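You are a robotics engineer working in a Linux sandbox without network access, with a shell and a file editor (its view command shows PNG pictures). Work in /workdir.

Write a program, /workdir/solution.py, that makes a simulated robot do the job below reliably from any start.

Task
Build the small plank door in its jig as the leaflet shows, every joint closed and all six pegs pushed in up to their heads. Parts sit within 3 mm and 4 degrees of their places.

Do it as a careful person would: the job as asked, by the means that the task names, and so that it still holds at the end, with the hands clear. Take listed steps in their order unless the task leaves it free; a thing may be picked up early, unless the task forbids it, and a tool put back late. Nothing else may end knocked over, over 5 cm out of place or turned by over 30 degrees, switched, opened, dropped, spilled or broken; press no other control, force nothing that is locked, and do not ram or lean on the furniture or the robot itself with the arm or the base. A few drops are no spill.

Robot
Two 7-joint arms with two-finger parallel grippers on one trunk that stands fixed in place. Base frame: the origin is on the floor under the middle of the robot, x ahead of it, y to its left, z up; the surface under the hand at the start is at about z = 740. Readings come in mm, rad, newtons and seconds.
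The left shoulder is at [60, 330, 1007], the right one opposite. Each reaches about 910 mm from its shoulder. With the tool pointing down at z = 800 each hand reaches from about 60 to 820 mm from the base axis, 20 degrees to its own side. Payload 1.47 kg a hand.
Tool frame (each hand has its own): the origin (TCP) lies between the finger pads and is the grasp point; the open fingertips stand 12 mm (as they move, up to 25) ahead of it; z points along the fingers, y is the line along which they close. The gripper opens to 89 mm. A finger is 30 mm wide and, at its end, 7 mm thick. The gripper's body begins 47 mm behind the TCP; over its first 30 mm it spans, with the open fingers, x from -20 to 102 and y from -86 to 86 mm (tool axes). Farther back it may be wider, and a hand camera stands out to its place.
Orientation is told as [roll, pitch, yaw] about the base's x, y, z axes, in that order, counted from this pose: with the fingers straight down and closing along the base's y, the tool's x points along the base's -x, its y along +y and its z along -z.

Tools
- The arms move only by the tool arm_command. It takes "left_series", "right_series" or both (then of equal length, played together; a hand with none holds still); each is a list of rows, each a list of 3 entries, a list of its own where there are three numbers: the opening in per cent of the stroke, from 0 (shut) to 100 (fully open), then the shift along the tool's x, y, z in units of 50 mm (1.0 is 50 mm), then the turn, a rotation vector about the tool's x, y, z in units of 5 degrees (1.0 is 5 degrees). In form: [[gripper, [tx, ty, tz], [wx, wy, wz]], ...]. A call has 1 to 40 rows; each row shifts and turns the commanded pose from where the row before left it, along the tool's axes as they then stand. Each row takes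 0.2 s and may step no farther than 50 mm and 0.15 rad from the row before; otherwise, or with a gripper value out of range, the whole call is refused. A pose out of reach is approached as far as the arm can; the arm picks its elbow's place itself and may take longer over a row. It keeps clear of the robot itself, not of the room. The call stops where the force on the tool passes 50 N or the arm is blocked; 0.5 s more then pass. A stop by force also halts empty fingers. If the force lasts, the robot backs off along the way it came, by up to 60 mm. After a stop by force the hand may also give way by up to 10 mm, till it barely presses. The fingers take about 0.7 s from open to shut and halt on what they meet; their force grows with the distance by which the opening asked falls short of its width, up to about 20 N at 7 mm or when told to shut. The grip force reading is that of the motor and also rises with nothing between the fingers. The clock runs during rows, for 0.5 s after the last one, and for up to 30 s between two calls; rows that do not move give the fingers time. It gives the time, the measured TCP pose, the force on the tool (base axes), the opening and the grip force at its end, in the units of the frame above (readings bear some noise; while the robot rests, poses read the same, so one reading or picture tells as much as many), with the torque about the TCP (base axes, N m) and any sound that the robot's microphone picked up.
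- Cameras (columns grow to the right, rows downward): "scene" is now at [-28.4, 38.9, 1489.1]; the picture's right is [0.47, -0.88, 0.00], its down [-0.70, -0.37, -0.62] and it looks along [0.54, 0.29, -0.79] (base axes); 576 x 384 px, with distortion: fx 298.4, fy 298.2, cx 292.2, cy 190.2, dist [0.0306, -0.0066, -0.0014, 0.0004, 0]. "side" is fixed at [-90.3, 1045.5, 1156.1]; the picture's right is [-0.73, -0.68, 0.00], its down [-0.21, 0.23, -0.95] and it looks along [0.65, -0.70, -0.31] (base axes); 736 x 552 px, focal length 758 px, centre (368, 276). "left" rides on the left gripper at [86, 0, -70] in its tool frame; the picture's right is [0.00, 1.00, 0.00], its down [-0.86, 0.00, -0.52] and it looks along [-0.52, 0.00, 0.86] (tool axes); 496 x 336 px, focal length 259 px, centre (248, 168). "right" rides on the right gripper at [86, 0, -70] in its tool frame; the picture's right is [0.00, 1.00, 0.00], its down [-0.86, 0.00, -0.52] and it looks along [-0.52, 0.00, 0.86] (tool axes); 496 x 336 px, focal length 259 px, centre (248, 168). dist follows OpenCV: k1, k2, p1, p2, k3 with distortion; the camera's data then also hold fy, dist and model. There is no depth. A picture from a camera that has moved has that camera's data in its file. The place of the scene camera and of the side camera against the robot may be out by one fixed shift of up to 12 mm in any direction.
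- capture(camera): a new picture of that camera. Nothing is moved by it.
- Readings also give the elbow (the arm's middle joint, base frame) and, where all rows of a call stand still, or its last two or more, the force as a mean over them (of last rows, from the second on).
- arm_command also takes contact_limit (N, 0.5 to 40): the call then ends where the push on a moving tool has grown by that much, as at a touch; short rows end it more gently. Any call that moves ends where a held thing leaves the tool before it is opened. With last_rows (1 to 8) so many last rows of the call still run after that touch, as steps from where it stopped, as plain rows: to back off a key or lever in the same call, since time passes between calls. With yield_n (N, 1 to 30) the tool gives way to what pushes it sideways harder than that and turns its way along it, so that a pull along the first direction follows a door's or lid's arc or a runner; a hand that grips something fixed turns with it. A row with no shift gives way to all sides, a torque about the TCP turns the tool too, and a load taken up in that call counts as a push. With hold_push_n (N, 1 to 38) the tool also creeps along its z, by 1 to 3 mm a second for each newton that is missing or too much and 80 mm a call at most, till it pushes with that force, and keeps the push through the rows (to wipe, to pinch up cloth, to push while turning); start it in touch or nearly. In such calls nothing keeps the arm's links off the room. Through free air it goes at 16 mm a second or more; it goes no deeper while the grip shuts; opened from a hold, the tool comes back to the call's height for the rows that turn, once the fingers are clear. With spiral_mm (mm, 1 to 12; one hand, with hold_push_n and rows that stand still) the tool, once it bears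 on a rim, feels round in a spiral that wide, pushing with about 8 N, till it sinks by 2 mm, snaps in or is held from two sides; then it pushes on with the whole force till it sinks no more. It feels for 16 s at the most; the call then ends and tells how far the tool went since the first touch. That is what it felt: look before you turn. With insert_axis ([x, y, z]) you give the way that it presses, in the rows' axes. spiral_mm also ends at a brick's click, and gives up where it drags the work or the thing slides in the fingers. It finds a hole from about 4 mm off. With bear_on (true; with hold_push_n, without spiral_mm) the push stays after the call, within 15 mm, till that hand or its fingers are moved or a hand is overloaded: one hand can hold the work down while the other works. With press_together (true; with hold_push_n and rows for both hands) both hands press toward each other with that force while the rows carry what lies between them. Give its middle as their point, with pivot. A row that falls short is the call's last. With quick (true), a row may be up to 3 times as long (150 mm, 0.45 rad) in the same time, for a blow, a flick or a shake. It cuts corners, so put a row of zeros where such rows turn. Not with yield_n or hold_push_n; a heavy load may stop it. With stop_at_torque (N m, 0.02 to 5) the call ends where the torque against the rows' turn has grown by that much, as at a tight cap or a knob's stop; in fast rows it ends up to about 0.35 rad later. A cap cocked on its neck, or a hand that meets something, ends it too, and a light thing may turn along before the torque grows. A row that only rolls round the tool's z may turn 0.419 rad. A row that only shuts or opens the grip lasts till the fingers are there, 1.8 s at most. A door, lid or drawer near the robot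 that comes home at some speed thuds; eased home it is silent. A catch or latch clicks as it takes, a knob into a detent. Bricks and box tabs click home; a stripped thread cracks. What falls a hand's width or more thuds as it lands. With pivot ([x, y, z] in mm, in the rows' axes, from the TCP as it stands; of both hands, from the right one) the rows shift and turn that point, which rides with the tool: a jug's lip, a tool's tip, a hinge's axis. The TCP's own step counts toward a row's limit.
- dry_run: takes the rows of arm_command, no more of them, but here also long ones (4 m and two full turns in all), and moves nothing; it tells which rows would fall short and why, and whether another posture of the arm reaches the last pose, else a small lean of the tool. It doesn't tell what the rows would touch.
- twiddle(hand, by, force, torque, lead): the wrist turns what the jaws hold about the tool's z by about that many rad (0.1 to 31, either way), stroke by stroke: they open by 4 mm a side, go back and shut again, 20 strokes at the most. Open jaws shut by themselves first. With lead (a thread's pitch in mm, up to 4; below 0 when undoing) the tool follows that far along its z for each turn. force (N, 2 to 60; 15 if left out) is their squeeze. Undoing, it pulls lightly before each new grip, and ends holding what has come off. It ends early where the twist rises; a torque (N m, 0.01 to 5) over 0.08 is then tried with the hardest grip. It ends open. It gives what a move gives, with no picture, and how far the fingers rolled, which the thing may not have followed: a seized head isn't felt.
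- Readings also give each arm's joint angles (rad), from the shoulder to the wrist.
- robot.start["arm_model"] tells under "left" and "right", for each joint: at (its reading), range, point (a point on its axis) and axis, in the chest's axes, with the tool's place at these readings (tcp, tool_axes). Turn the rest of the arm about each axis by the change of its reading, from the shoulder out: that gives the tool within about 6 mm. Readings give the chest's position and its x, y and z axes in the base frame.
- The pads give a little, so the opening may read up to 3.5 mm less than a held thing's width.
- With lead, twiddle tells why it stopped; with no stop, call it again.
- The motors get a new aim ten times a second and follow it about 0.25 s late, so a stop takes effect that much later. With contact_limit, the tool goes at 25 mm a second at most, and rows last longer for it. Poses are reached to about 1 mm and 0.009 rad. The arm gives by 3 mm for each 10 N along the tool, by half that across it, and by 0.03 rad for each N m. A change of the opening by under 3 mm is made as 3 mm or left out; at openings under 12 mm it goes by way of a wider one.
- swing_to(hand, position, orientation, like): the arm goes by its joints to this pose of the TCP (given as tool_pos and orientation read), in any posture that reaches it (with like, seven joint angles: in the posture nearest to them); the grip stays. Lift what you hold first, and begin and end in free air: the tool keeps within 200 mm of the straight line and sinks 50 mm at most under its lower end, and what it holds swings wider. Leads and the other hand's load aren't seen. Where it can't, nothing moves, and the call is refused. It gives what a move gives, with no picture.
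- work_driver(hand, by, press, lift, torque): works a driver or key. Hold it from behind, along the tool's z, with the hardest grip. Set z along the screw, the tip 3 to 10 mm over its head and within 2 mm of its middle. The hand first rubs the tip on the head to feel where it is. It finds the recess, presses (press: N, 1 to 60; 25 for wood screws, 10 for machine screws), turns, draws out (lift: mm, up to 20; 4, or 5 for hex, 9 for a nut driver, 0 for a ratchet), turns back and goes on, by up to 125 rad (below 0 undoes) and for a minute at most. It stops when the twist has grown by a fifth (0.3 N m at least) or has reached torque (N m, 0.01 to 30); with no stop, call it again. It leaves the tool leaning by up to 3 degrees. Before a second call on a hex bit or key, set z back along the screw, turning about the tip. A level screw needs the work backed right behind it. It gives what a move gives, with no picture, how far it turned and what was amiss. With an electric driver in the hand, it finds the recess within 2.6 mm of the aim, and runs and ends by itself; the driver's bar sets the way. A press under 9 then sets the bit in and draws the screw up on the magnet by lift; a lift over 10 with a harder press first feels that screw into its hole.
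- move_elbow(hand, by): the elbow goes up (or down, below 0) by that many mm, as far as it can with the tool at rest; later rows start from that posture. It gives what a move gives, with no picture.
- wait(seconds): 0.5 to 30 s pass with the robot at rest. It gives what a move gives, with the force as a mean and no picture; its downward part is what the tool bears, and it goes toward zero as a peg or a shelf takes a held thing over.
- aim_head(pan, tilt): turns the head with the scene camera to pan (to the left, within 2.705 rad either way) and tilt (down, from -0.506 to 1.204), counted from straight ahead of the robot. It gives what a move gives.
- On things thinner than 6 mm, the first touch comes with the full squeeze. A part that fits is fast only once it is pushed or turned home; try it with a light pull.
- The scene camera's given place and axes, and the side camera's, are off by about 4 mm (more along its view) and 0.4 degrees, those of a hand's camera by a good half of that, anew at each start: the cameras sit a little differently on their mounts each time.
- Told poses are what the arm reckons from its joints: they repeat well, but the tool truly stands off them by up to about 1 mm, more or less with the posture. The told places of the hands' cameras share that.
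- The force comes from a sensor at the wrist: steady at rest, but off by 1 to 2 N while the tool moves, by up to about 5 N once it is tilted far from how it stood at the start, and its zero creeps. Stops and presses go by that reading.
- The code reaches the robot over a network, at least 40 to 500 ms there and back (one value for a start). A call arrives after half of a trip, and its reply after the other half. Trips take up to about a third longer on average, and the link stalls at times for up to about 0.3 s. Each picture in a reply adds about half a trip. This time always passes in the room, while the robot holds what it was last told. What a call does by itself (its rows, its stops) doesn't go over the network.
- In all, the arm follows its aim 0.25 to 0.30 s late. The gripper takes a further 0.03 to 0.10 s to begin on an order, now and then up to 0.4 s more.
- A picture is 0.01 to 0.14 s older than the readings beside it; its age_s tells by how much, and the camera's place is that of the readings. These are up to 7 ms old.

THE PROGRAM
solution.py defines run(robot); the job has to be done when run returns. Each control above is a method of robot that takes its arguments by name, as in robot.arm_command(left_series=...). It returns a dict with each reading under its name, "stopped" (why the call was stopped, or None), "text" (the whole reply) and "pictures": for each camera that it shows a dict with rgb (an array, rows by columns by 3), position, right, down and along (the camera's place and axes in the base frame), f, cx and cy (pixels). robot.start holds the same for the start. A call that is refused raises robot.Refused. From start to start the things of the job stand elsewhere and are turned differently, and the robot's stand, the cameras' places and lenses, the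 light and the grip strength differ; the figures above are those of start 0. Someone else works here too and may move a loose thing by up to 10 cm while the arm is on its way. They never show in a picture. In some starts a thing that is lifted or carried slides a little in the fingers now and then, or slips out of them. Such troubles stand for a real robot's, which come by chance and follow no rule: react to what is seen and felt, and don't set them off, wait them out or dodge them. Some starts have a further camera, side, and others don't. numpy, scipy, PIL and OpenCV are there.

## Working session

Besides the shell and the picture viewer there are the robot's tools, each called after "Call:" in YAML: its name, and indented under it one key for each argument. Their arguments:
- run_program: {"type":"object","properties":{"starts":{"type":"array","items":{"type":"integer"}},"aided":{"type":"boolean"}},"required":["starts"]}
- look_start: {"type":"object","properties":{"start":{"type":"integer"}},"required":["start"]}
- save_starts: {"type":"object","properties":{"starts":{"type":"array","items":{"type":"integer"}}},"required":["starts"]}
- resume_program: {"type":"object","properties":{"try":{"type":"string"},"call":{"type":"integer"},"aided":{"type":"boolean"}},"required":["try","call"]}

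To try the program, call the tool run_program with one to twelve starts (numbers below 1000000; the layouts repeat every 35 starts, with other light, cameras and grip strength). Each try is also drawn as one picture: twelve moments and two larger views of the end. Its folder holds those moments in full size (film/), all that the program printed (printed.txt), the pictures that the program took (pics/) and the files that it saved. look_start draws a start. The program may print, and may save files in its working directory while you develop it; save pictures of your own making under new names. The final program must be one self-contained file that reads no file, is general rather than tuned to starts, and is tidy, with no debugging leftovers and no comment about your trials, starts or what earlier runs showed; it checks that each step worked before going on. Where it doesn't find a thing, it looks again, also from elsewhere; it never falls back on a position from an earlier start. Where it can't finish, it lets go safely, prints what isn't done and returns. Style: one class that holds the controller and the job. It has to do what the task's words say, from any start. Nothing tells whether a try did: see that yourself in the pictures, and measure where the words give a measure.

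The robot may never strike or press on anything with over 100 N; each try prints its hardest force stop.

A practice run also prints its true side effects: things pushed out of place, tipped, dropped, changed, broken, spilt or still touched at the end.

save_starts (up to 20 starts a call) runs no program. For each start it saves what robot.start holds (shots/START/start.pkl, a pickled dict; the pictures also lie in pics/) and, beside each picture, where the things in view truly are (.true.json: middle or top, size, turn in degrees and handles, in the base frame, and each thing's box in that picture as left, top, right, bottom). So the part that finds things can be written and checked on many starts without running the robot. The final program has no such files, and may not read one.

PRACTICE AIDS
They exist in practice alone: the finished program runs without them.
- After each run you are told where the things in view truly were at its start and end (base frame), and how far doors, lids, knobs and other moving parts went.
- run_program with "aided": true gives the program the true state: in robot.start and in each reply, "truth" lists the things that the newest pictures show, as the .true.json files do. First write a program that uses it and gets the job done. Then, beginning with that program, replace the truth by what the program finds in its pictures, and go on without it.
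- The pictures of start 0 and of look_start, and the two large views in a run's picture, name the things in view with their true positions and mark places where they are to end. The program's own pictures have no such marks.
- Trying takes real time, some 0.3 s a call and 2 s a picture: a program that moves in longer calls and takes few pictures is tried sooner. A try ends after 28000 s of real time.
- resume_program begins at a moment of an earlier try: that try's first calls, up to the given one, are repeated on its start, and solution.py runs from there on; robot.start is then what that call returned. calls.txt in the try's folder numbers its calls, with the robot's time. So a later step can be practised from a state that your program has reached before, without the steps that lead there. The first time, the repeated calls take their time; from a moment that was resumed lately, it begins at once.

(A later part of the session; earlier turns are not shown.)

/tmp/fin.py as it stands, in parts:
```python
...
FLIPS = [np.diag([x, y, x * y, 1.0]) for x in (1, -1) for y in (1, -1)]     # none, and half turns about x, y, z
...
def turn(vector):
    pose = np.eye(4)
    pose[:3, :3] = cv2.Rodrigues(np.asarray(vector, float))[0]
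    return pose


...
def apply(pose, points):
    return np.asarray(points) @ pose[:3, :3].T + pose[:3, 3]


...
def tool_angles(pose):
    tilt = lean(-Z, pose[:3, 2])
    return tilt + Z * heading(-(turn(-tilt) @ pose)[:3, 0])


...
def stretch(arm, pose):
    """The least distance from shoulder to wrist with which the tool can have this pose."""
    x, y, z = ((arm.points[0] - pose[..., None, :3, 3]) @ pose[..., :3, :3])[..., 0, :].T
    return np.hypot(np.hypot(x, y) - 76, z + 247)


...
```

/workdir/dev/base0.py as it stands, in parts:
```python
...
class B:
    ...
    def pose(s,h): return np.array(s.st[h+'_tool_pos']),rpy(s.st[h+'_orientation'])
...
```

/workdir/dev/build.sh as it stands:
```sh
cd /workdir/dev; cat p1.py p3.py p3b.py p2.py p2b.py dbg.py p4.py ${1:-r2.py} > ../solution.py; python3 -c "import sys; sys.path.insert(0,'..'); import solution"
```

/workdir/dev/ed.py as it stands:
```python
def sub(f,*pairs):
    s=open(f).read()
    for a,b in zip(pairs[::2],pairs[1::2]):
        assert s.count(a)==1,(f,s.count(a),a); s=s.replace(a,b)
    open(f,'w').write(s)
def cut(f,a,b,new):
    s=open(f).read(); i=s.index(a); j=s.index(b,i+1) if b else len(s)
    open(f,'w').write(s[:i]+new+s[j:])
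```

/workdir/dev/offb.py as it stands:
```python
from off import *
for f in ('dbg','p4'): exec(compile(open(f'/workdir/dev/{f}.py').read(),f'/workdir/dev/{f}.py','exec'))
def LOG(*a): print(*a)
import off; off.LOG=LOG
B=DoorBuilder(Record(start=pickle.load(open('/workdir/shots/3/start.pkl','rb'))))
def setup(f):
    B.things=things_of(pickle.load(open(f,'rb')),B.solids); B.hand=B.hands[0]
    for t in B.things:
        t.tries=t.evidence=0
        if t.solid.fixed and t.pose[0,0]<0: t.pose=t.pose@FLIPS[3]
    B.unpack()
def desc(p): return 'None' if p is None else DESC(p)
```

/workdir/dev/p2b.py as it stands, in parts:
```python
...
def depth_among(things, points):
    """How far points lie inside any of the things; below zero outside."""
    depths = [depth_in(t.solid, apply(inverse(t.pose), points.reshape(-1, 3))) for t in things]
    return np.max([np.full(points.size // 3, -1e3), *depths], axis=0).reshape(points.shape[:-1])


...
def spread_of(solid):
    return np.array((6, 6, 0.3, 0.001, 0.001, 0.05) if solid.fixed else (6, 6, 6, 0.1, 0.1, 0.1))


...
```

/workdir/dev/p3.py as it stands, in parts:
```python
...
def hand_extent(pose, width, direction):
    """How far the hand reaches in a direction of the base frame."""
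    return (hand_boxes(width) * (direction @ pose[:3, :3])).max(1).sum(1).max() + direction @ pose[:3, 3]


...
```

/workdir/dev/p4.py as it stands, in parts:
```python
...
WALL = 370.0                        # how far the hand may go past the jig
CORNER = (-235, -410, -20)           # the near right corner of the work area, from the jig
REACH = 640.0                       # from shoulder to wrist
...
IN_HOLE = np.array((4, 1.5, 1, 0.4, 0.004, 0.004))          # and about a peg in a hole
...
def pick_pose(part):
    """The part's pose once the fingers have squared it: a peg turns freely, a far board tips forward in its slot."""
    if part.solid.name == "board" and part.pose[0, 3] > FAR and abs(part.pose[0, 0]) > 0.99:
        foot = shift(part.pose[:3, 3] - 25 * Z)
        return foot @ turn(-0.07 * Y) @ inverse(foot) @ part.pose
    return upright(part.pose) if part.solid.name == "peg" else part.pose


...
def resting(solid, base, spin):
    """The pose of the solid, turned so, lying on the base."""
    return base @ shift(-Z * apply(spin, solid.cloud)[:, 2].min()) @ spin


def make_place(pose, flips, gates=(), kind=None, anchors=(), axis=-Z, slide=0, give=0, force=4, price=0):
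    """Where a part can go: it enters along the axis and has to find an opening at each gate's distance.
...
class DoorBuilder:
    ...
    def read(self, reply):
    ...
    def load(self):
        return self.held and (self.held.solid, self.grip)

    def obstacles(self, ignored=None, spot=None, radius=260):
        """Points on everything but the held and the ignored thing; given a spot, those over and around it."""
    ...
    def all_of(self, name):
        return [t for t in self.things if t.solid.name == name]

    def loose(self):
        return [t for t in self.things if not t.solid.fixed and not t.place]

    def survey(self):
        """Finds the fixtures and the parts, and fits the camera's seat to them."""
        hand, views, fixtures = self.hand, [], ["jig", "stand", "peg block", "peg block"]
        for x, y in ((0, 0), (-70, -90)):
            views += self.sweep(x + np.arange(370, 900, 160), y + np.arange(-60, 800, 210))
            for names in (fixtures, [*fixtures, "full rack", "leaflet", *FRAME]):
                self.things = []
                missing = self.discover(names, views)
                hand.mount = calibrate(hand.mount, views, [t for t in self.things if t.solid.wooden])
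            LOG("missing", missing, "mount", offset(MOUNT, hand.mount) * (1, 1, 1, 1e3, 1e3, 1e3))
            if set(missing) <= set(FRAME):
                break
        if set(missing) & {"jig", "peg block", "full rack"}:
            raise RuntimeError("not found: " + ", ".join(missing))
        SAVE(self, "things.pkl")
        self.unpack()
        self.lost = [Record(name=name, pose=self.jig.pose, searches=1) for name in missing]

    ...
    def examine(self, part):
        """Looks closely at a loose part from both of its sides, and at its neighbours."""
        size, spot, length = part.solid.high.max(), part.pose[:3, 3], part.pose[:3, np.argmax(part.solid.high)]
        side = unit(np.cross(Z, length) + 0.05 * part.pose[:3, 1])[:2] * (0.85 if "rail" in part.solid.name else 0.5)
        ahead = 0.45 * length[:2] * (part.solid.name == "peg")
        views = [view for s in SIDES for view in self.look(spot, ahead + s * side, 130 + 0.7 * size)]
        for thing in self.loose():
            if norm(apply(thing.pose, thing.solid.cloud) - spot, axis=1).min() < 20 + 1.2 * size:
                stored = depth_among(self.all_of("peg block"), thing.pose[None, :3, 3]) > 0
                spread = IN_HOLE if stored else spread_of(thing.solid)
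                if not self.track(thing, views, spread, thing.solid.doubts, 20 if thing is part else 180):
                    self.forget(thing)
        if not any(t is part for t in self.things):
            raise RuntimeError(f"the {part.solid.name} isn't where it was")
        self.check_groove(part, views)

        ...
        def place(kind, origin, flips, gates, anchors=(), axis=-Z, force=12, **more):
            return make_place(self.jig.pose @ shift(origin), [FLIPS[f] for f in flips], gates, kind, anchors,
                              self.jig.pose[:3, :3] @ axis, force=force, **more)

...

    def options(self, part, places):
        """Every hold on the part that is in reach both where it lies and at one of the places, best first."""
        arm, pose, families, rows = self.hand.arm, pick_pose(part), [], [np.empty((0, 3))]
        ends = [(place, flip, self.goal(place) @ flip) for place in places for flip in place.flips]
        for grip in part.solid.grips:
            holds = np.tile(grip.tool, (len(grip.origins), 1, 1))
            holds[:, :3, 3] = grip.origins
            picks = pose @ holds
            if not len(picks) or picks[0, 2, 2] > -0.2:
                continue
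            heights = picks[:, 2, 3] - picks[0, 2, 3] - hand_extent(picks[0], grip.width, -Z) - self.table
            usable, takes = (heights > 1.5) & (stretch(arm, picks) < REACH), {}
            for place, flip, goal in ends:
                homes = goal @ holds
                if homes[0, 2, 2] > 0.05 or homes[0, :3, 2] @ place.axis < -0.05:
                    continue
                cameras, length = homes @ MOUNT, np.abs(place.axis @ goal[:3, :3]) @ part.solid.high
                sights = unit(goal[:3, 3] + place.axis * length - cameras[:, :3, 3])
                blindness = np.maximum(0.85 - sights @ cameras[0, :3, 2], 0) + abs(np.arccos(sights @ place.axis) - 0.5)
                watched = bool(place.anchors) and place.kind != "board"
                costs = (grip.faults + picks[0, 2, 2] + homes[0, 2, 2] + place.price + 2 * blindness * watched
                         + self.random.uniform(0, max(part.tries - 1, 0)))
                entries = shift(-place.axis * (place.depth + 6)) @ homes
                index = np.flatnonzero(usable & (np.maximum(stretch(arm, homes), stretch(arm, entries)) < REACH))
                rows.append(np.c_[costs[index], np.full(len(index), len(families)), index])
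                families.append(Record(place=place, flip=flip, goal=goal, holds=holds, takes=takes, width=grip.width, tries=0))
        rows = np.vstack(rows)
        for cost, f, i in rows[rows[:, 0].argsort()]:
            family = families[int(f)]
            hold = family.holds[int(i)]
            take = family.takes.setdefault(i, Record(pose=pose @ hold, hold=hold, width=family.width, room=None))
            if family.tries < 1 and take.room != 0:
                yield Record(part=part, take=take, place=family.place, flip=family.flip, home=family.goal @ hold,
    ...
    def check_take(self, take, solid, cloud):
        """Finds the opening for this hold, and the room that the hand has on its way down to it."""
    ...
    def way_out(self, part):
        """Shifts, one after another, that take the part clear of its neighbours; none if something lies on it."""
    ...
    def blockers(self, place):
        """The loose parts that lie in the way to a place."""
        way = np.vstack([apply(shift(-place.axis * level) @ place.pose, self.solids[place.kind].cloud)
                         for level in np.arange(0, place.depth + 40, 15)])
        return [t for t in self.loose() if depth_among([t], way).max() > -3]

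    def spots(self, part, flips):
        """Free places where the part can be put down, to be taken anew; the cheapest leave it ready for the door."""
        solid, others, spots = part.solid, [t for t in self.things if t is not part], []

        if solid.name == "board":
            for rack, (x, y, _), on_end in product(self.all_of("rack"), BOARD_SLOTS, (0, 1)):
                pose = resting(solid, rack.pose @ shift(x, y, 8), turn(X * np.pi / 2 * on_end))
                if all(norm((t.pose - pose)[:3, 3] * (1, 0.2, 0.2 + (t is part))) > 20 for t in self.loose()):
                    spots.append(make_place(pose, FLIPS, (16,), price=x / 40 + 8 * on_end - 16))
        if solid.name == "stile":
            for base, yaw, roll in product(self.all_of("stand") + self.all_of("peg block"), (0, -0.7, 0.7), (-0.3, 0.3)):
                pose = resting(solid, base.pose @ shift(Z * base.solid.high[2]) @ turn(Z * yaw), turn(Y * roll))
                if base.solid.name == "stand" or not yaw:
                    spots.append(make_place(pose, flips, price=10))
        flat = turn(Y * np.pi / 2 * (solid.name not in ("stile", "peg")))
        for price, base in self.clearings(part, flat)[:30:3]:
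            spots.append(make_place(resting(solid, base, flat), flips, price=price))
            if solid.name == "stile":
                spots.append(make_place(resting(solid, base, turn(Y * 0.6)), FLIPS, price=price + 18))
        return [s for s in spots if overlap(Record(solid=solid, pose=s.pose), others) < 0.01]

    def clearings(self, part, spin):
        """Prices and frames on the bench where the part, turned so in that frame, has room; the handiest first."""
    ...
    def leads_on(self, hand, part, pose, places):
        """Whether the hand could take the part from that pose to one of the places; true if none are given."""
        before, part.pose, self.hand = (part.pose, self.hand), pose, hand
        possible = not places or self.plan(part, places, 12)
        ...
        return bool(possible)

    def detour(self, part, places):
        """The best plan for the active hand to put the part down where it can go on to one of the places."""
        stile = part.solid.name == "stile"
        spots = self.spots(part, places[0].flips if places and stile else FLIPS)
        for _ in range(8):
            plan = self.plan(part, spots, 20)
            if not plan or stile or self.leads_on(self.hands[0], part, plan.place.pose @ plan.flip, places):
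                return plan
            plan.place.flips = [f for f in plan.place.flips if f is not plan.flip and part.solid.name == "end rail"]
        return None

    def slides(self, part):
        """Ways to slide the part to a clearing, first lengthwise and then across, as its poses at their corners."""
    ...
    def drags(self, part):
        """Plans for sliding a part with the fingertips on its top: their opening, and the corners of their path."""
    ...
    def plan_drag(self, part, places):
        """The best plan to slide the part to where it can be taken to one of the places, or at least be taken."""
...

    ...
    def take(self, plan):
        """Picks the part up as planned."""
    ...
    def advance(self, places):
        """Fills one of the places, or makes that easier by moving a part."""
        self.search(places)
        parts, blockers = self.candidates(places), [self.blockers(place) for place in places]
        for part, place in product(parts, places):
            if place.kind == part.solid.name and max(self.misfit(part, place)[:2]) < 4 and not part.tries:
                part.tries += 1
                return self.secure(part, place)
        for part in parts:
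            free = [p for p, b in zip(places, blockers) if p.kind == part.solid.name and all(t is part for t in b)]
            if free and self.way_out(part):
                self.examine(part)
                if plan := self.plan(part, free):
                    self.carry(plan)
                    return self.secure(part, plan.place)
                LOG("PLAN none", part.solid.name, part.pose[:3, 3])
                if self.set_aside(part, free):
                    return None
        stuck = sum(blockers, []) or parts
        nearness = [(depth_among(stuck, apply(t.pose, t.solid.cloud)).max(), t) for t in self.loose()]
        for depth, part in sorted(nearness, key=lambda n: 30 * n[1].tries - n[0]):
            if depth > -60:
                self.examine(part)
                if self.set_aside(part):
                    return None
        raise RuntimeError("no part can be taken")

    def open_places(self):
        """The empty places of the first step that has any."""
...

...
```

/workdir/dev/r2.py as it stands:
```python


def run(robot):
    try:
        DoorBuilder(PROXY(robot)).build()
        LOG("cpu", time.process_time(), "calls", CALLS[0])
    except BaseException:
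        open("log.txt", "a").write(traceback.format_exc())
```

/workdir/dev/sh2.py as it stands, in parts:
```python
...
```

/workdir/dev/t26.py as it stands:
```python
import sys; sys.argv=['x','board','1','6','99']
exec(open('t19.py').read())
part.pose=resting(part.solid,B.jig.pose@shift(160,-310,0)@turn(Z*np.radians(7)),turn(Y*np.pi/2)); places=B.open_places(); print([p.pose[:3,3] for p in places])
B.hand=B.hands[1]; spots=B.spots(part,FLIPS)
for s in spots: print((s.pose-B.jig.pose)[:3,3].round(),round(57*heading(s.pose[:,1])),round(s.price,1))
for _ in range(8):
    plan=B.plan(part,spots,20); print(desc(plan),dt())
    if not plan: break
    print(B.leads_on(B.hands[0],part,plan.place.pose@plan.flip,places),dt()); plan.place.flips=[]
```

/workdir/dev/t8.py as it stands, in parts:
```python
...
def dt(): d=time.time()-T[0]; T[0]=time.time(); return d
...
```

```bash
cd /workdir/dev; cat > /tmp/e.py <<'EOF'
import sys; sys.path.insert(0,'/workdir/dev')
from ed import *
sub('p4.py',
'''                stored = depth_among(self.all_of("peg block"), thing.pose[None, :3, 3]) > 0
                spread = IN_HOLE if stored else spread_of(thing.solid)
''','''                spread = IN_HOLE if self.in_block(thing) else spread_of(thing.solid)
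''',
'''    def survey(self):''','''    def in_block(self, thing):
        return depth_among(self.all_of("peg block"), thing.pose[:3, 3]) > 0

    def survey(self):''',
'''            if depth > -60:
''','''            if depth > -60 and not self.in_block(part):
''',
'''            plan = self.plan(part, spots, 20)
            if not plan or stile''','''            plan = self.plan(part, [s for s in spots if s.gates], 20)
            plan = plan or self.plan(part, [s for s in spots if not s.gates], 20)
            if not plan or stile''',
'CORNER = (-235, -410, -20)           #','CORNER = (-235, -410, -20)          #')
EOF
python3 /tmp/e.py; (timeout 550 python3 t19.py board 1 12 0 2 4 5 6 8 > /tmp/a.txt 2>&1 &) ; timeout 550 python3 t8.py 3r 7r 19r 13r 21r 23r 25r 28r 34r 2>&1 | cut -c1-150 | grep -E "==|FAIL|ASIDE|DRAG|Error"; cat /tmp/a.txt
```

```text
== 3r [722. 240.] s1.00/0(0s) 
    setup(sorted(glob.glob(f'../runs/*_start{s.rstrip("r")}/things.pkl'))[-1]); print('\n==',s,B.jig.pose[:2,3].round(),end=' ')
IndexError: list index out of range
```

```bash
cd /workdir/dev; ls ../runs/*/things.pkl | sed 's/.*start//; s/\/.*//' | sort -n | uniq | tr '\n' ' '; timeout 550 python3 t8.py 38r 42r 54r 10r 21r 46r 15r 17r 18r 26r 27r 2>&1 | cut -c1-150 | grep -E "==|FAIL|ASIDE|DRAG|Error"; cat /tmp/a.txt
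```

```text
0 2 3 4 5 6 8 9 10 12 14 15 16 17 18 19 20 21 23 24 25 26 27 28 34 36 38 40 42 43 46 54 == 38r [722. 241.] s1.00/0(1s) 
== 42r [623. 240.] 
  ASIDE left middle rail at [761. 455. 774.] -> [483. 730. 750.] cost 0.1 ease 0.70 w 50/64 pick [ 1. -19. -175.] home [-0. 0. 30.] short 0 grip [ 0. 
  FAIL no part can be taken (33s) [array([472.07, 218.61, 758.91])]
== 54r [672. 238.] s1.00/0(0s) 
== 10r [622. 240.] s1.00/0(0s) 
== 21r [622. 239.] s1.00/0(0s) PLAN none end rail [754.43 581.06 750.6 ]
  DRAG left end rail [array([760., 582.]), array([760., 582.]), array([585., 687.])] [   5.  -19. -167.] [  16.   -5. -107.] (5s) 
== 46r [622. 241.] s1.00/0(0s) 
== 15r [623. 240.] s1.00/0(0s) 
== 17r [622. 241.] s1.00/0(0s) 
== 18r [572. 290.] 
  ASIDE left end rail at [541. 567. 797.] -> [432. 830. 751.] cost 0.5 ease 1.00 w 40/54 pick [ 0. -0. -80.] home [ 0. -0. 30.] short 0 grip [ 0. 0. 1
== 26r [522. 241.] s1.00/0(0s) 
== 27r [622. 291.] s1.00/0(0s) 
0 2 [571. 240.] [ 44. -85.  58. 173.  31.] IN/0.7 56s
2 20 [672. 240.] [ -71. -174.   13. -113.    9.] IN/0.5 4s
4 21 [622. 239.] [-131. -341.   46. -133.    1.] IN/0.6 22s
5 14 [671. 241.] [ 111. -298.   19.  -54.   14.] dragr[ 160. -310.  -83.] dragr[ 160. -260.  -53.] dragr[ 160. -310.  -83.] dragr[ 160. -260.  -53.] dragr[ 160. -310.  -83.] dragr[ 160. -260.  -53.] 72s
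```

```bash
cd /workdir/dev; timeout 550 python3 t8.py 42r 2>&1 | cut -c1-250; python3 - <<'EOF'
import pickle,numpy as np
np.set_printoptions(suppress=True,precision=2,linewidth=200)
from scipy.spatial.transform import Rotation as R
for n,p in pickle.load(open('../runs/018_start42/things.pkl','rb')): print(n,p[:3,3].round(),p[:3,1],p[:3,2])
EOF
python3 sm.py 018_start42; grep -E "PLAN|PUSH|SETBACK" ../runs/018_start42/log.txt | head -20 | cut -c1-250
```

```text
== 42r [623. 240.] 
  ASIDE left middle rail at [761. 455. 774.] -> [483. 730. 750.] cost 0.1 ease 0.70 w 50/64 pick [ 1. -19. -175.] home [-0. 0. 30.] short 0 grip [ 0. 0. 17.] n37 (24s) 
  FAIL no part can be taken (30s) [array([472.07, 218.61, 758.91])]
jig [623. 240. 739.] [-0.  1. -0.] [-0.01  0.    1.  ]
stand [623. 541. 739.] [-0.  1. -0.] [-0.  0.  1.]
peg block [479. -80. 739.] [-0.    1.   -0.01] [-0.    0.01  1.  ]
peg block [478. 541. 739.] [-0.  1. -0.] [0. 0. 1.]
full rack [623. -80. 739.] [-0.  1.  0.] [-0. -0.  1.]
leaflet [822. 395. 740.] [ 0.04  1.   -0.  ] [-0.  0.  1.]
stile [472. 219. 759.] [ 0.03 -1.    0.  ] [-0.01  0.    1.  ]
stile [405. 147. 759.] [-0.07  1.   -0.  ] [ 0.01  0.   -1.  ]
middle rail [761. 455. 774.] [-0.09  1.   -0.01] [0.94 0.09 0.32]
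end rail [611. 371. 796.] [-0.67  0.01  0.74] [-0.35  0.88 -0.32]
end rail [746. 320. 750.] [ 0.99 -0.13  0.01] [-0.13 -0.99  0.  ]
42: |push|S------------- <540 v41 stile doesn't enter its place>  <570 v43 stile isn't where it was> |E|S-+.|M+.|E-+.|E <819 v98 end rail slipped out> |E++--+---++--+ <1022 v124 end rail doesn't enter its place> |Er+.|B++(2.4,3.5)|B++.|B++.|B++(3.1,33.5)p2.1.|S+.|Prrr+.|P+.|P+.r|P+(0.2,10.6)p-20.4.|P+(0.1,14.6)p-19.0.|P+(0.3,5.6)p-18.9.......(0.2,2.3)p-20.2. END 2271s cpu 180 calls 1087
  400 PUSH end rail [610.44 370.71 796.02] [array([600.55, 381.58, 886.47]), array([600.55, 381.58, 836.47]), array([600.55, 381.58, 836.47]), array([529.84, 394.6 , 836.47])] [-17.46  -6.76  21.18] [-18.5    2.87  -8.82]
  428 PLAN stile at [472. 219. 760.] -> [623. 240. 789.] cost -1.7 ease 1.00 w 22/36 pick [ 0. -0. 92.] home [ -0.  -0. -90.] short 0 grip [ 0.  0. 12.] n38
  540 SETBACK the stile doesn't enter its place
  570 SETBACK the stile isn't where it was
  625 PLAN end rail at [608. 399. 803.] -> [483. 730. 750.] cost -0.0 ease 0.77 w 40/54 pick [-1.  0. 92.] home [ 0. -0. 30.] short 0 grip [ 0.  0. 15.] n23
  659 PLAN stile at [471. 218. 759.] -> [623. 240. 789.] cost -1.5 ease 1.00 w 22/36 pick [  0.  -0. -88.] home [  0.   0. -90.] short 0 grip [0. 0. 8.] n17
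  711 PLAN middle rail at [760. 455. 775.] -> [623. 240. 869.] cost -0.0 ease 0.43 w 50/64 pick [   1.   -9. -175.] home [   0.  -80. -180.] short 0 grip [-10.  -0.   4.] n25
  753 PLAN end rail at [744. 319. 750.] -> [623.  75. 869.] cost -0.4 ease 0.92 w 40/54 pick [ 0.  0. 83.] home [   0.  -90. -180.] short 0 grip [-14.  -0.  -8.] n45
  804 PLAN end rail at [483. 731. 750.] -> [623. 405. 869.] cost -0.2 ease 0.56 w 40/54 pick [ 5. -8. 30.] home [   0.  -80. -180.] short 0 grip [-17.  -0.   5.] n49
  819 SETBACK the end rail slipped out
  848 PLAN end rail at [538. 680. 752.] -> [623. 405. 869.] cost 0.1 ease 0.37 w 40/54 pick [ 0. -0. 93.] home [   0.  -90. -180.] short 0 grip [-14.  -0.  -9.] n35
 1022 SETBACK the end rail doesn't enter its place
 1055 PLAN end rail at [538. 685. 750.] -> [623. 405. 869.] cost -0.3 ease 0.92 w 40/54 pick [10.  0. 93.] home [   0.  -80. -180.] short 0 grip [-17.  -0.   5.] n34
 1161 PLAN board at [563. -80. 781.] -> [623. 325. 835.] cost -0.4 ease 1.00 w 8/22 pick [-10.  -0.  90.] home [-10.   0.  90.] short 24 grip [ 0.  4. 43.] n31
 1261 PLAN board at [602. -79. 781.] -> [623. 155. 835.] cost -0.4 ease 1.00 w 8/22 pick [-10.  -0.  90.] home [ 10.  -0. -91.] short 24 grip [-1. -5. 43.] n47
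 1374 PLAN board at [642. -80. 781.] -> [623. 155. 901.] cost -1.4 ease 1.00 w 8/22 pick [-10.  -0.  90.] home [ 10.  -0. -90.] short 0 grip [-1. -1. 19.] n46
 1475 PLAN board at [682. -80. 781.] -> [623. 325. 901.] cost -1.2 ease 0.47 w 8/22 pick [-20.   0.  90.] home [ 20.  -0. -90.] short 0 grip [ 0. -5. 24.] n48
 1620 PLAN stile at [406. 146. 760.] -> [623. 240. 949.] cost -1.6 ease 1.00 w 22/36 pick [-10.  -1.  94.] home [ 10.  -0. -90.] short 0 grip [ 1. -5. 13.] n45
 1725 PLAN peg at [470. 578. 766.] -> [620. 405. 786.] cost 1.6 ease 0.75 w 12/26 pick [  0. -20.   0.] home [  0. -20.   0.] short 0 grip [-35.  -0.  14.] n20
 1840 PLAN peg at [471. 541. 766.] -> [620. 240. 786.] cost 1.8 ease 0.49 w 12/26 pick [  0. -20.   0.] home [  0. -20.   0.] short 0 grip [-36.  -1.  15.] n24
```

```bash
cd /workdir/dev; timeout 500 python3 t26.py 2>&1 | cut -c1-200; cat /tmp/a.txt | tail -3
```

```text
[array([671.36, 325.83, 902.06])]
[ -60. -320.   41.] 90 -17.5
[ -59. -320.   74.] -63 -9.5
[ -20. -320.   41.] 90 -16.5
[ -19. -320.   74.] -63 -8.5
[  20. -320.   41.] 90 -15.5
[  21. -320.   74.] -63 -7.5
[  60. -320.   41.] 90 -14.5
[  61. -320.   74.] -63 -6.5
[-140. -160.    4.] 90 1.9
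[-140.  -10.    4.] 90 4.9
[-140.  140.    4.] 90 5.5
[-191.  540.    4.] 90 6.8
[-141.  490.    4.] 30 6.9
[-141.  540.    4.] 90 7.1
[-141.  440.    4.] 30 7.4
[-141.  490.    4.] 119 7.6
[-91. 440.   4.] 179 7.7
[-141.  490.    4.] 179 7.7
None 5.571390867233276
2 20 [672. 240.] [ -71. -174.   13. -113.    9.] IN/0.5 4s
4 21 [622. 239.] [-131. -341.   46. -133.    1.] IN/0.6 22s
5 14 [671. 241.] [ 111. -298.   19.  -54.   14.] dragr[ 160. -310.  -83.] dragr[ 160. -260.  -53.] dragr[ 160. -310.  -83.] dragr[ 160. -260.  -53.] dragr[ 160. -310.  -83.] dragr[ 160. -260.  -53.] 72s
```

```bash
cd /workdir/dev; cat > t27.py <<'EOF'
from t8 import *
setup('../runs/018_start42/things.pkl')
part=[t for t in B.loose() if t.solid.name=='end rail'][0]; print(part.pose, B.way_out(part))
print('blockers',[t.pose[:3,3] for t in B.blockers(B.open_places()[0])])
others=[t for t in B.things if t is not part and t.solid.wooden]
skin=apply(part.pose,part.solid.inner)
for up in (0,8,20,40,60): print(up,[(t.solid.name,round((depth_among([t],skin+Z*up)>0).mean(),3)) for t in others if (depth_among([t],skin+Z*up)>0).any()])
spots=B.spots(part,FLIPS); print([(s.pose-B.jig.pose)[:2,3].round() for s in spots])
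print(desc(B.plan(part,spots,20)),dt())
n=0; rooms=[]
cloud=B.obstacles(part,part.pose[:3,3],300)
for p in B.options(part,spots):
    if p.take.room is None:
        B.check_take(p.take,part.solid,cloud); n+=1
        if p.take.room: rooms.append((p.take.room,np.degrees(tool_angles(p.take.pose)).round(),p.take.width))
print(n,len(rooms),rooms[:10],dt())
print(len(list(islice(B.slides(part),20))),dt())
print(len(list(islice(B.drags(part),6))),dt())
EOF
python3 t27.py; ls ../runs/018_start42/film | head -3; python3 sh2.py 2 1 018_start42:8t 018_start42:9t 018_start42:10t 018_start42:11t
```

```text
[[ -0.66  -0.67  -0.35 610.7 ]
 [ -0.47   0.01   0.88 370.53]
 [ -0.59   0.74  -0.32 795.67]
 [  0.     0.     0.     1.  ]] [array([0., 0., 0.]), array([ 0.,  0., 75.])]
blockers [array([610.7 , 370.53, 795.67])]
0 []
8 []
20 []
40 []
60 []
[array([-140.,  490.]), array([-190.,  540.]), array([-140.,  540.]), array([-190.,  490.]), array([-140.,  540.]), array([-90., 540.]), array([-90., -60.]), array([-140.,  490.]), array([ -90., -110.]), array([-90., -10.])]
None 18.44538903236389
5218 1303 [(np.float64(2.8791740441506803), array([ 18., -31., -55.]), np.float64(22.0)), (np.float64(1.5876226527551012), array([ 27., -25., -52.]), np.float64(22.0)), (np.float64(5.558155659002416), array([ 18., -31., -55.]), np.float64(22.0)), (np.float64(3.7304797956122258), array([ 27., -25., -52.]), np.float64(22.0)), (np.float64(5.42523985475092), array([  9., -37., 121.]), np.float64(22.0)), (np.float64(5.42523985475092), array([  9., -37., -59.]), np.float64(22.0)), (np.float64(1.5913096912622393), array([  9., -37., 121.]), np.float64(22.0)), (np.float64(1.5913096912622393), array([  9., -37., -59.]), np.float64(22.0)), (np.float64(7.0), array([  9., -37., -59.]), np.float64(22.0)), (np.float64(7.0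), array([  9., -37., 121.]), np.float64(22.0))] 6.848414659500122
0 0.42551422119140625
0 0.43647003173828125
00_0s.png
01_56s.png
02_123s.png
```

View /workdir/view/a.png

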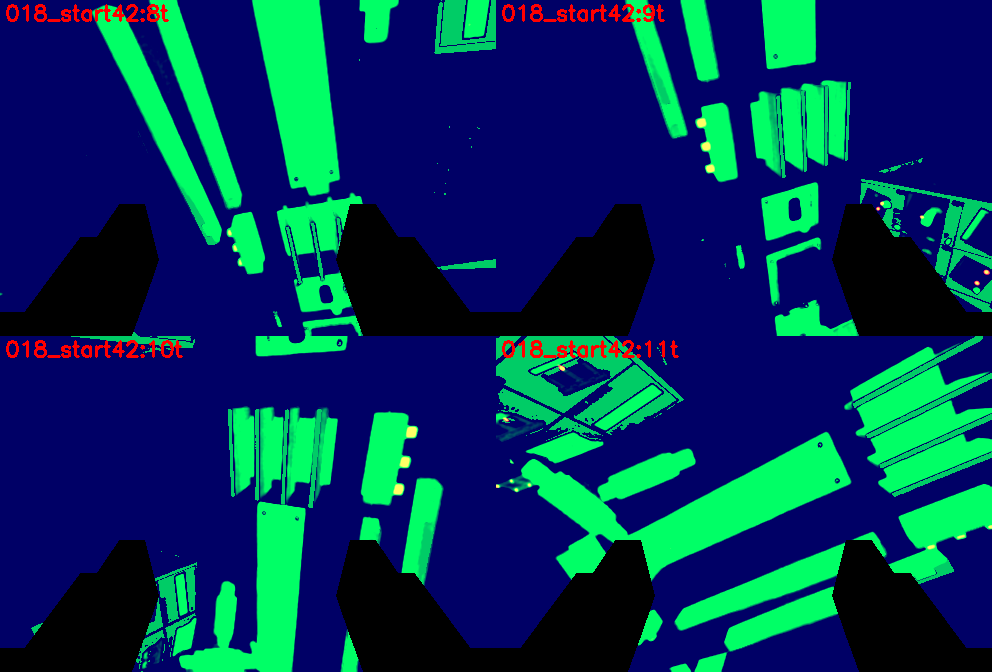

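```bash
cd /workdir/dev; cat > /tmp/e.py <<'EOF'
import sys; sys.path.insert(0,'/workdir/dev')
from ed import *
sub('p4.py',
'''            heights = picks[:, 2, 3] - picks[0, 2, 3] - hand_extent(picks[0], grip.width, -Z) - self.table
            usable, takes = (heights > 1.5) & (stretch(arm, picks) < REACH), {}
''','''            usable, takes = self.feasible(picks, grip.width), {}
''',
'''                index = np.flatnonzero(usable & (np.maximum(stretch(arm, homes), stretch(arm, entries)) < REACH))
''','''                index = np.flatnonzero(usable & self.feasible(homes, grip.width) & self.feasible(entries, grip.width))
''',
'''        arm, pose, families, rows = self.hand.arm, pick_pose(part), [], [np.empty((0, 3))]''',
'''        pose, families, rows = pick_pose(part), [], [np.empty((0, 3))]''',
'''    def options(self, part, places):''','''    def feasible(self, poses, width):
        """Which of the poses, all turned alike, are within the arm's length and keep the hand off the table."""
        lowest = poses[:, 2, 3] - poses[0, 2, 3] - hand_extent(poses[0], width, -Z)
        return (lowest > self.table + 1.5) & (stretch(self.hand.arm, poses) < REACH)

    def options(self, part, places):''',
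'''                spots.append(make_place(resting(solid, base, turn(Y * 0.6)), FLIPS, price=price + 18))
''','''                spots.append(make_place(resting(solid, base, turn(Y * 0.6)), FLIPS, price=price + 18))
            if "rail" in solid.name:
                spots.append(make_place(resting(solid, base, turn(X * np.pi / 2) @ flat), FLIPS, price=price + 4))
''')
EOF
python3 /tmp/e.py; timeout 550 python3 t8.py 42r 2>&1 | cut -c1-250
cat > t28.py <<'EOF'
import sys; sys.argv=['x','board','1','6','99']
exec(open('t19.py').read())
places=B.open_places()
B.hand=B.hands[1]; p=B.plan_drag(part,places); part.pose=p.end; print((p.end-B.jig.pose)[:3,3],dt())
spots=B.spots(part,FLIPS)
for _ in range(12):
    plan=B.plan(part,spots,20); print(desc(plan),dt())
    if not plan: break
    print(B.leads_on(B.hands[0],part,plan.place.pose@plan.flip,places),dt()); plan.place.flips=[]
EOF
timeout 400 python3 t28.py | cut -c1-220
```

```text
== 42r [623. 240.] 
  ASIDE left end rail at [611. 371. 796.] -> [483. 730. 759.] cost 4.3 ease 1.00 w 22/36 pick [ 9. -37. 121.] home [ -5. 9. -150.] short 0 grip [-14. -8. 12.] n30 (3s) s0.70/0(1s) 
  middle rail at [761. 455. 774.] -> [623. 240. 869.] cost 0.2 ease 0.35 w 50/64 pick [ 0. -9. -175.] home [ 0. -80. -180.] short 0 grip [-10. -0. 4.] n25 (1s) 
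  end rail at [746. 320. 750.] -> [623. 75. 869.] cost -0.3 ease 0.91 w 40/54 pick [-0. -1. 83.] home [ 0. -90. -180.] short 0 grip [-15. -0. -10.] n45 (1s) 
  end rail at [483. 730. 759.] -> [623. 405. 869.] cost 0.4 ease 0.56 w 22/36 pick [ 20. -35. 30.] home [ 50. 0. -90.] short 0 grip [ 0. -15. 46.] n51 (3s) Traceback (most recent call last):
  File "/workdir/dev/t28.py", line 4, in <module>
    B.hand=B.hands[1]; p=B.plan_drag(part,places); part.pose=p.end; print((p.end-B.jig.pose)[:3,3],dt())
                                                             ^^^^^
AttributeError: 'NoneType' object has no attribute 'end'
```

```bash
cd /workdir/dev; (timeout 550 python3 t19.py board 1 12 0 1 2 3 4 > /tmp/a.txt 2>&1 &) ; timeout 550 python3 t19.py board 1 12 5 6 7 8 9 10 11; cat /tmp/a.txt
```

```text
5 14 [671. 241.] [ 111. -298.   19.  -54.   14.] dragr[ 160. -310.  -83.] dragr[ 160. -260.  -53.] dragr[ 160. -310.  -83.] dragr[ 160. -260.  -53.] dragr[ 160. -310.  -83.] dragr[ 160. -260.  -53.] 80s
6 20 [672. 240.] [  23. -240.   29.  176.   33.] asidel813/0.7 IN/1.0 93s
7 0 [522. 340.] [  95. -188.   12.  169.    7.] IN/0.2 26s
8 9 [622. 290.] [  74. -319.   28.   83.    0.] IN/0.2 11s
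9 21 [622. 239.] [ -74. -351.   38. -174.    9.] IN/0.7 14s
10 21 [622. 239.] [ -58. -109.   24.   91.   42.] dragl[-140. -110.   91.] IN/0.1 29s
11 9 [622. 290.] [  -0. -321.   28.  120.    0.] IN/0.4 11s
0 2 [571. 240.] [ 44. -85.  58. 173.  31.] IN/0.7 39s
1 27 [622. 291.] [-190. -319.   33.   47.   25.] IN/0.7 11s
2 20 [672. 240.] [ -71. -174.   13. -113.    9.] IN/0.5 2s
3 9 [622. 290.] [-99. -73.  12. -40.   6.] IN/0.8 8s
4 21 [622. 239.] [-131. -341.   46. -133.    1.] IN/0.6 21s
```

```bash
cd /workdir/dev; cat > t28.py <<'EOF'
import sys; sys.argv=['x','board','1','6','99']
exec(open('t19.py').read())
part.tries=0; places=B.open_places(); print((part.pose-B.jig.pose)[:3,3])
B.advance(places); print(acts)
B.hand=B.hands[1]
spots=B.spots(part,FLIPS)
for _ in range(12):
    plan=B.plan(part,spots,20); print(desc(plan),dt())
    if not plan: break
    print(B.leads_on(B.hands[0],part,plan.place.pose@plan.flip,places),dt()); plan.place.flips=[]
EOF
timeout 400 python3 t28.py | cut -c1-220
```

```text
[ 111.21 -297.92   19.06]
['dragr[ 160. -310.  -83.]']
None 25.61249613761902
```

```bash
cd /workdir/dev; cat > t28.py <<'EOF'
import sys; sys.argv=['x','board','1','6','99']
exec(open('t19.py').read())
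part.tries=0; places=B.open_places(); print((part.pose-B.jig.pose)[:3,3])
B.hand=B.hands[1]
op=B.plan
def pl(part,places,e=40):
    r=op(part,places,e); print(B.hand.name,len(places),e,(part.pose-B.jig.pose)[:3,3].round(),desc(r),'%.0f'%dt()); return r
B.plan=pl
p=B.plan_drag(part,places); part.pose=p.end
B.detour(part,places)
EOF
timeout 400 python3 t28.py | cut -c1-260
```

```text
[ 111.21 -297.92   19.06]
left 1 12 [ 160. -310.    4.] None 6
left 1 12 [ 160. -260.    4.] None 0
left 1 12 [ 160. -260.    4.] None 0
right 18 12 [ 160. -310.    4.] None 1
right 18 12 [ 160. -260.    4.] None 1
right 18 12 [ 160. -260.    4.] None 1Traceback (most recent call last):
  File "/workdir/dev/t28.py", line 9, in <module>
    p=B.plan_drag(part,places); part.pose=p.end
                                          ^^^^^
AttributeError: 'NoneType' object has no attribute 'end'
```

```bash
cd /workdir/dev; sed -i 's/LOG("cpu", time.process_time(), "calls", CALLS\[0\])/LOG("cpu", time.process_time(), "calls", CALLS[0], "rss", __import__("resource").getrusage(0).ru_maxrss >> 10)/' r2.py; sh build.sh; du -sh ../runs; df -h /workdir | tail -1; free -m
```

```text
4.2G	../runs
/dev/vda        252G  5.8G   76G   8% /
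               total        used        free      shared  buff/cache   available
Mem:            3984         393        3377          13         448        3591
Swap:              0           0           0
```

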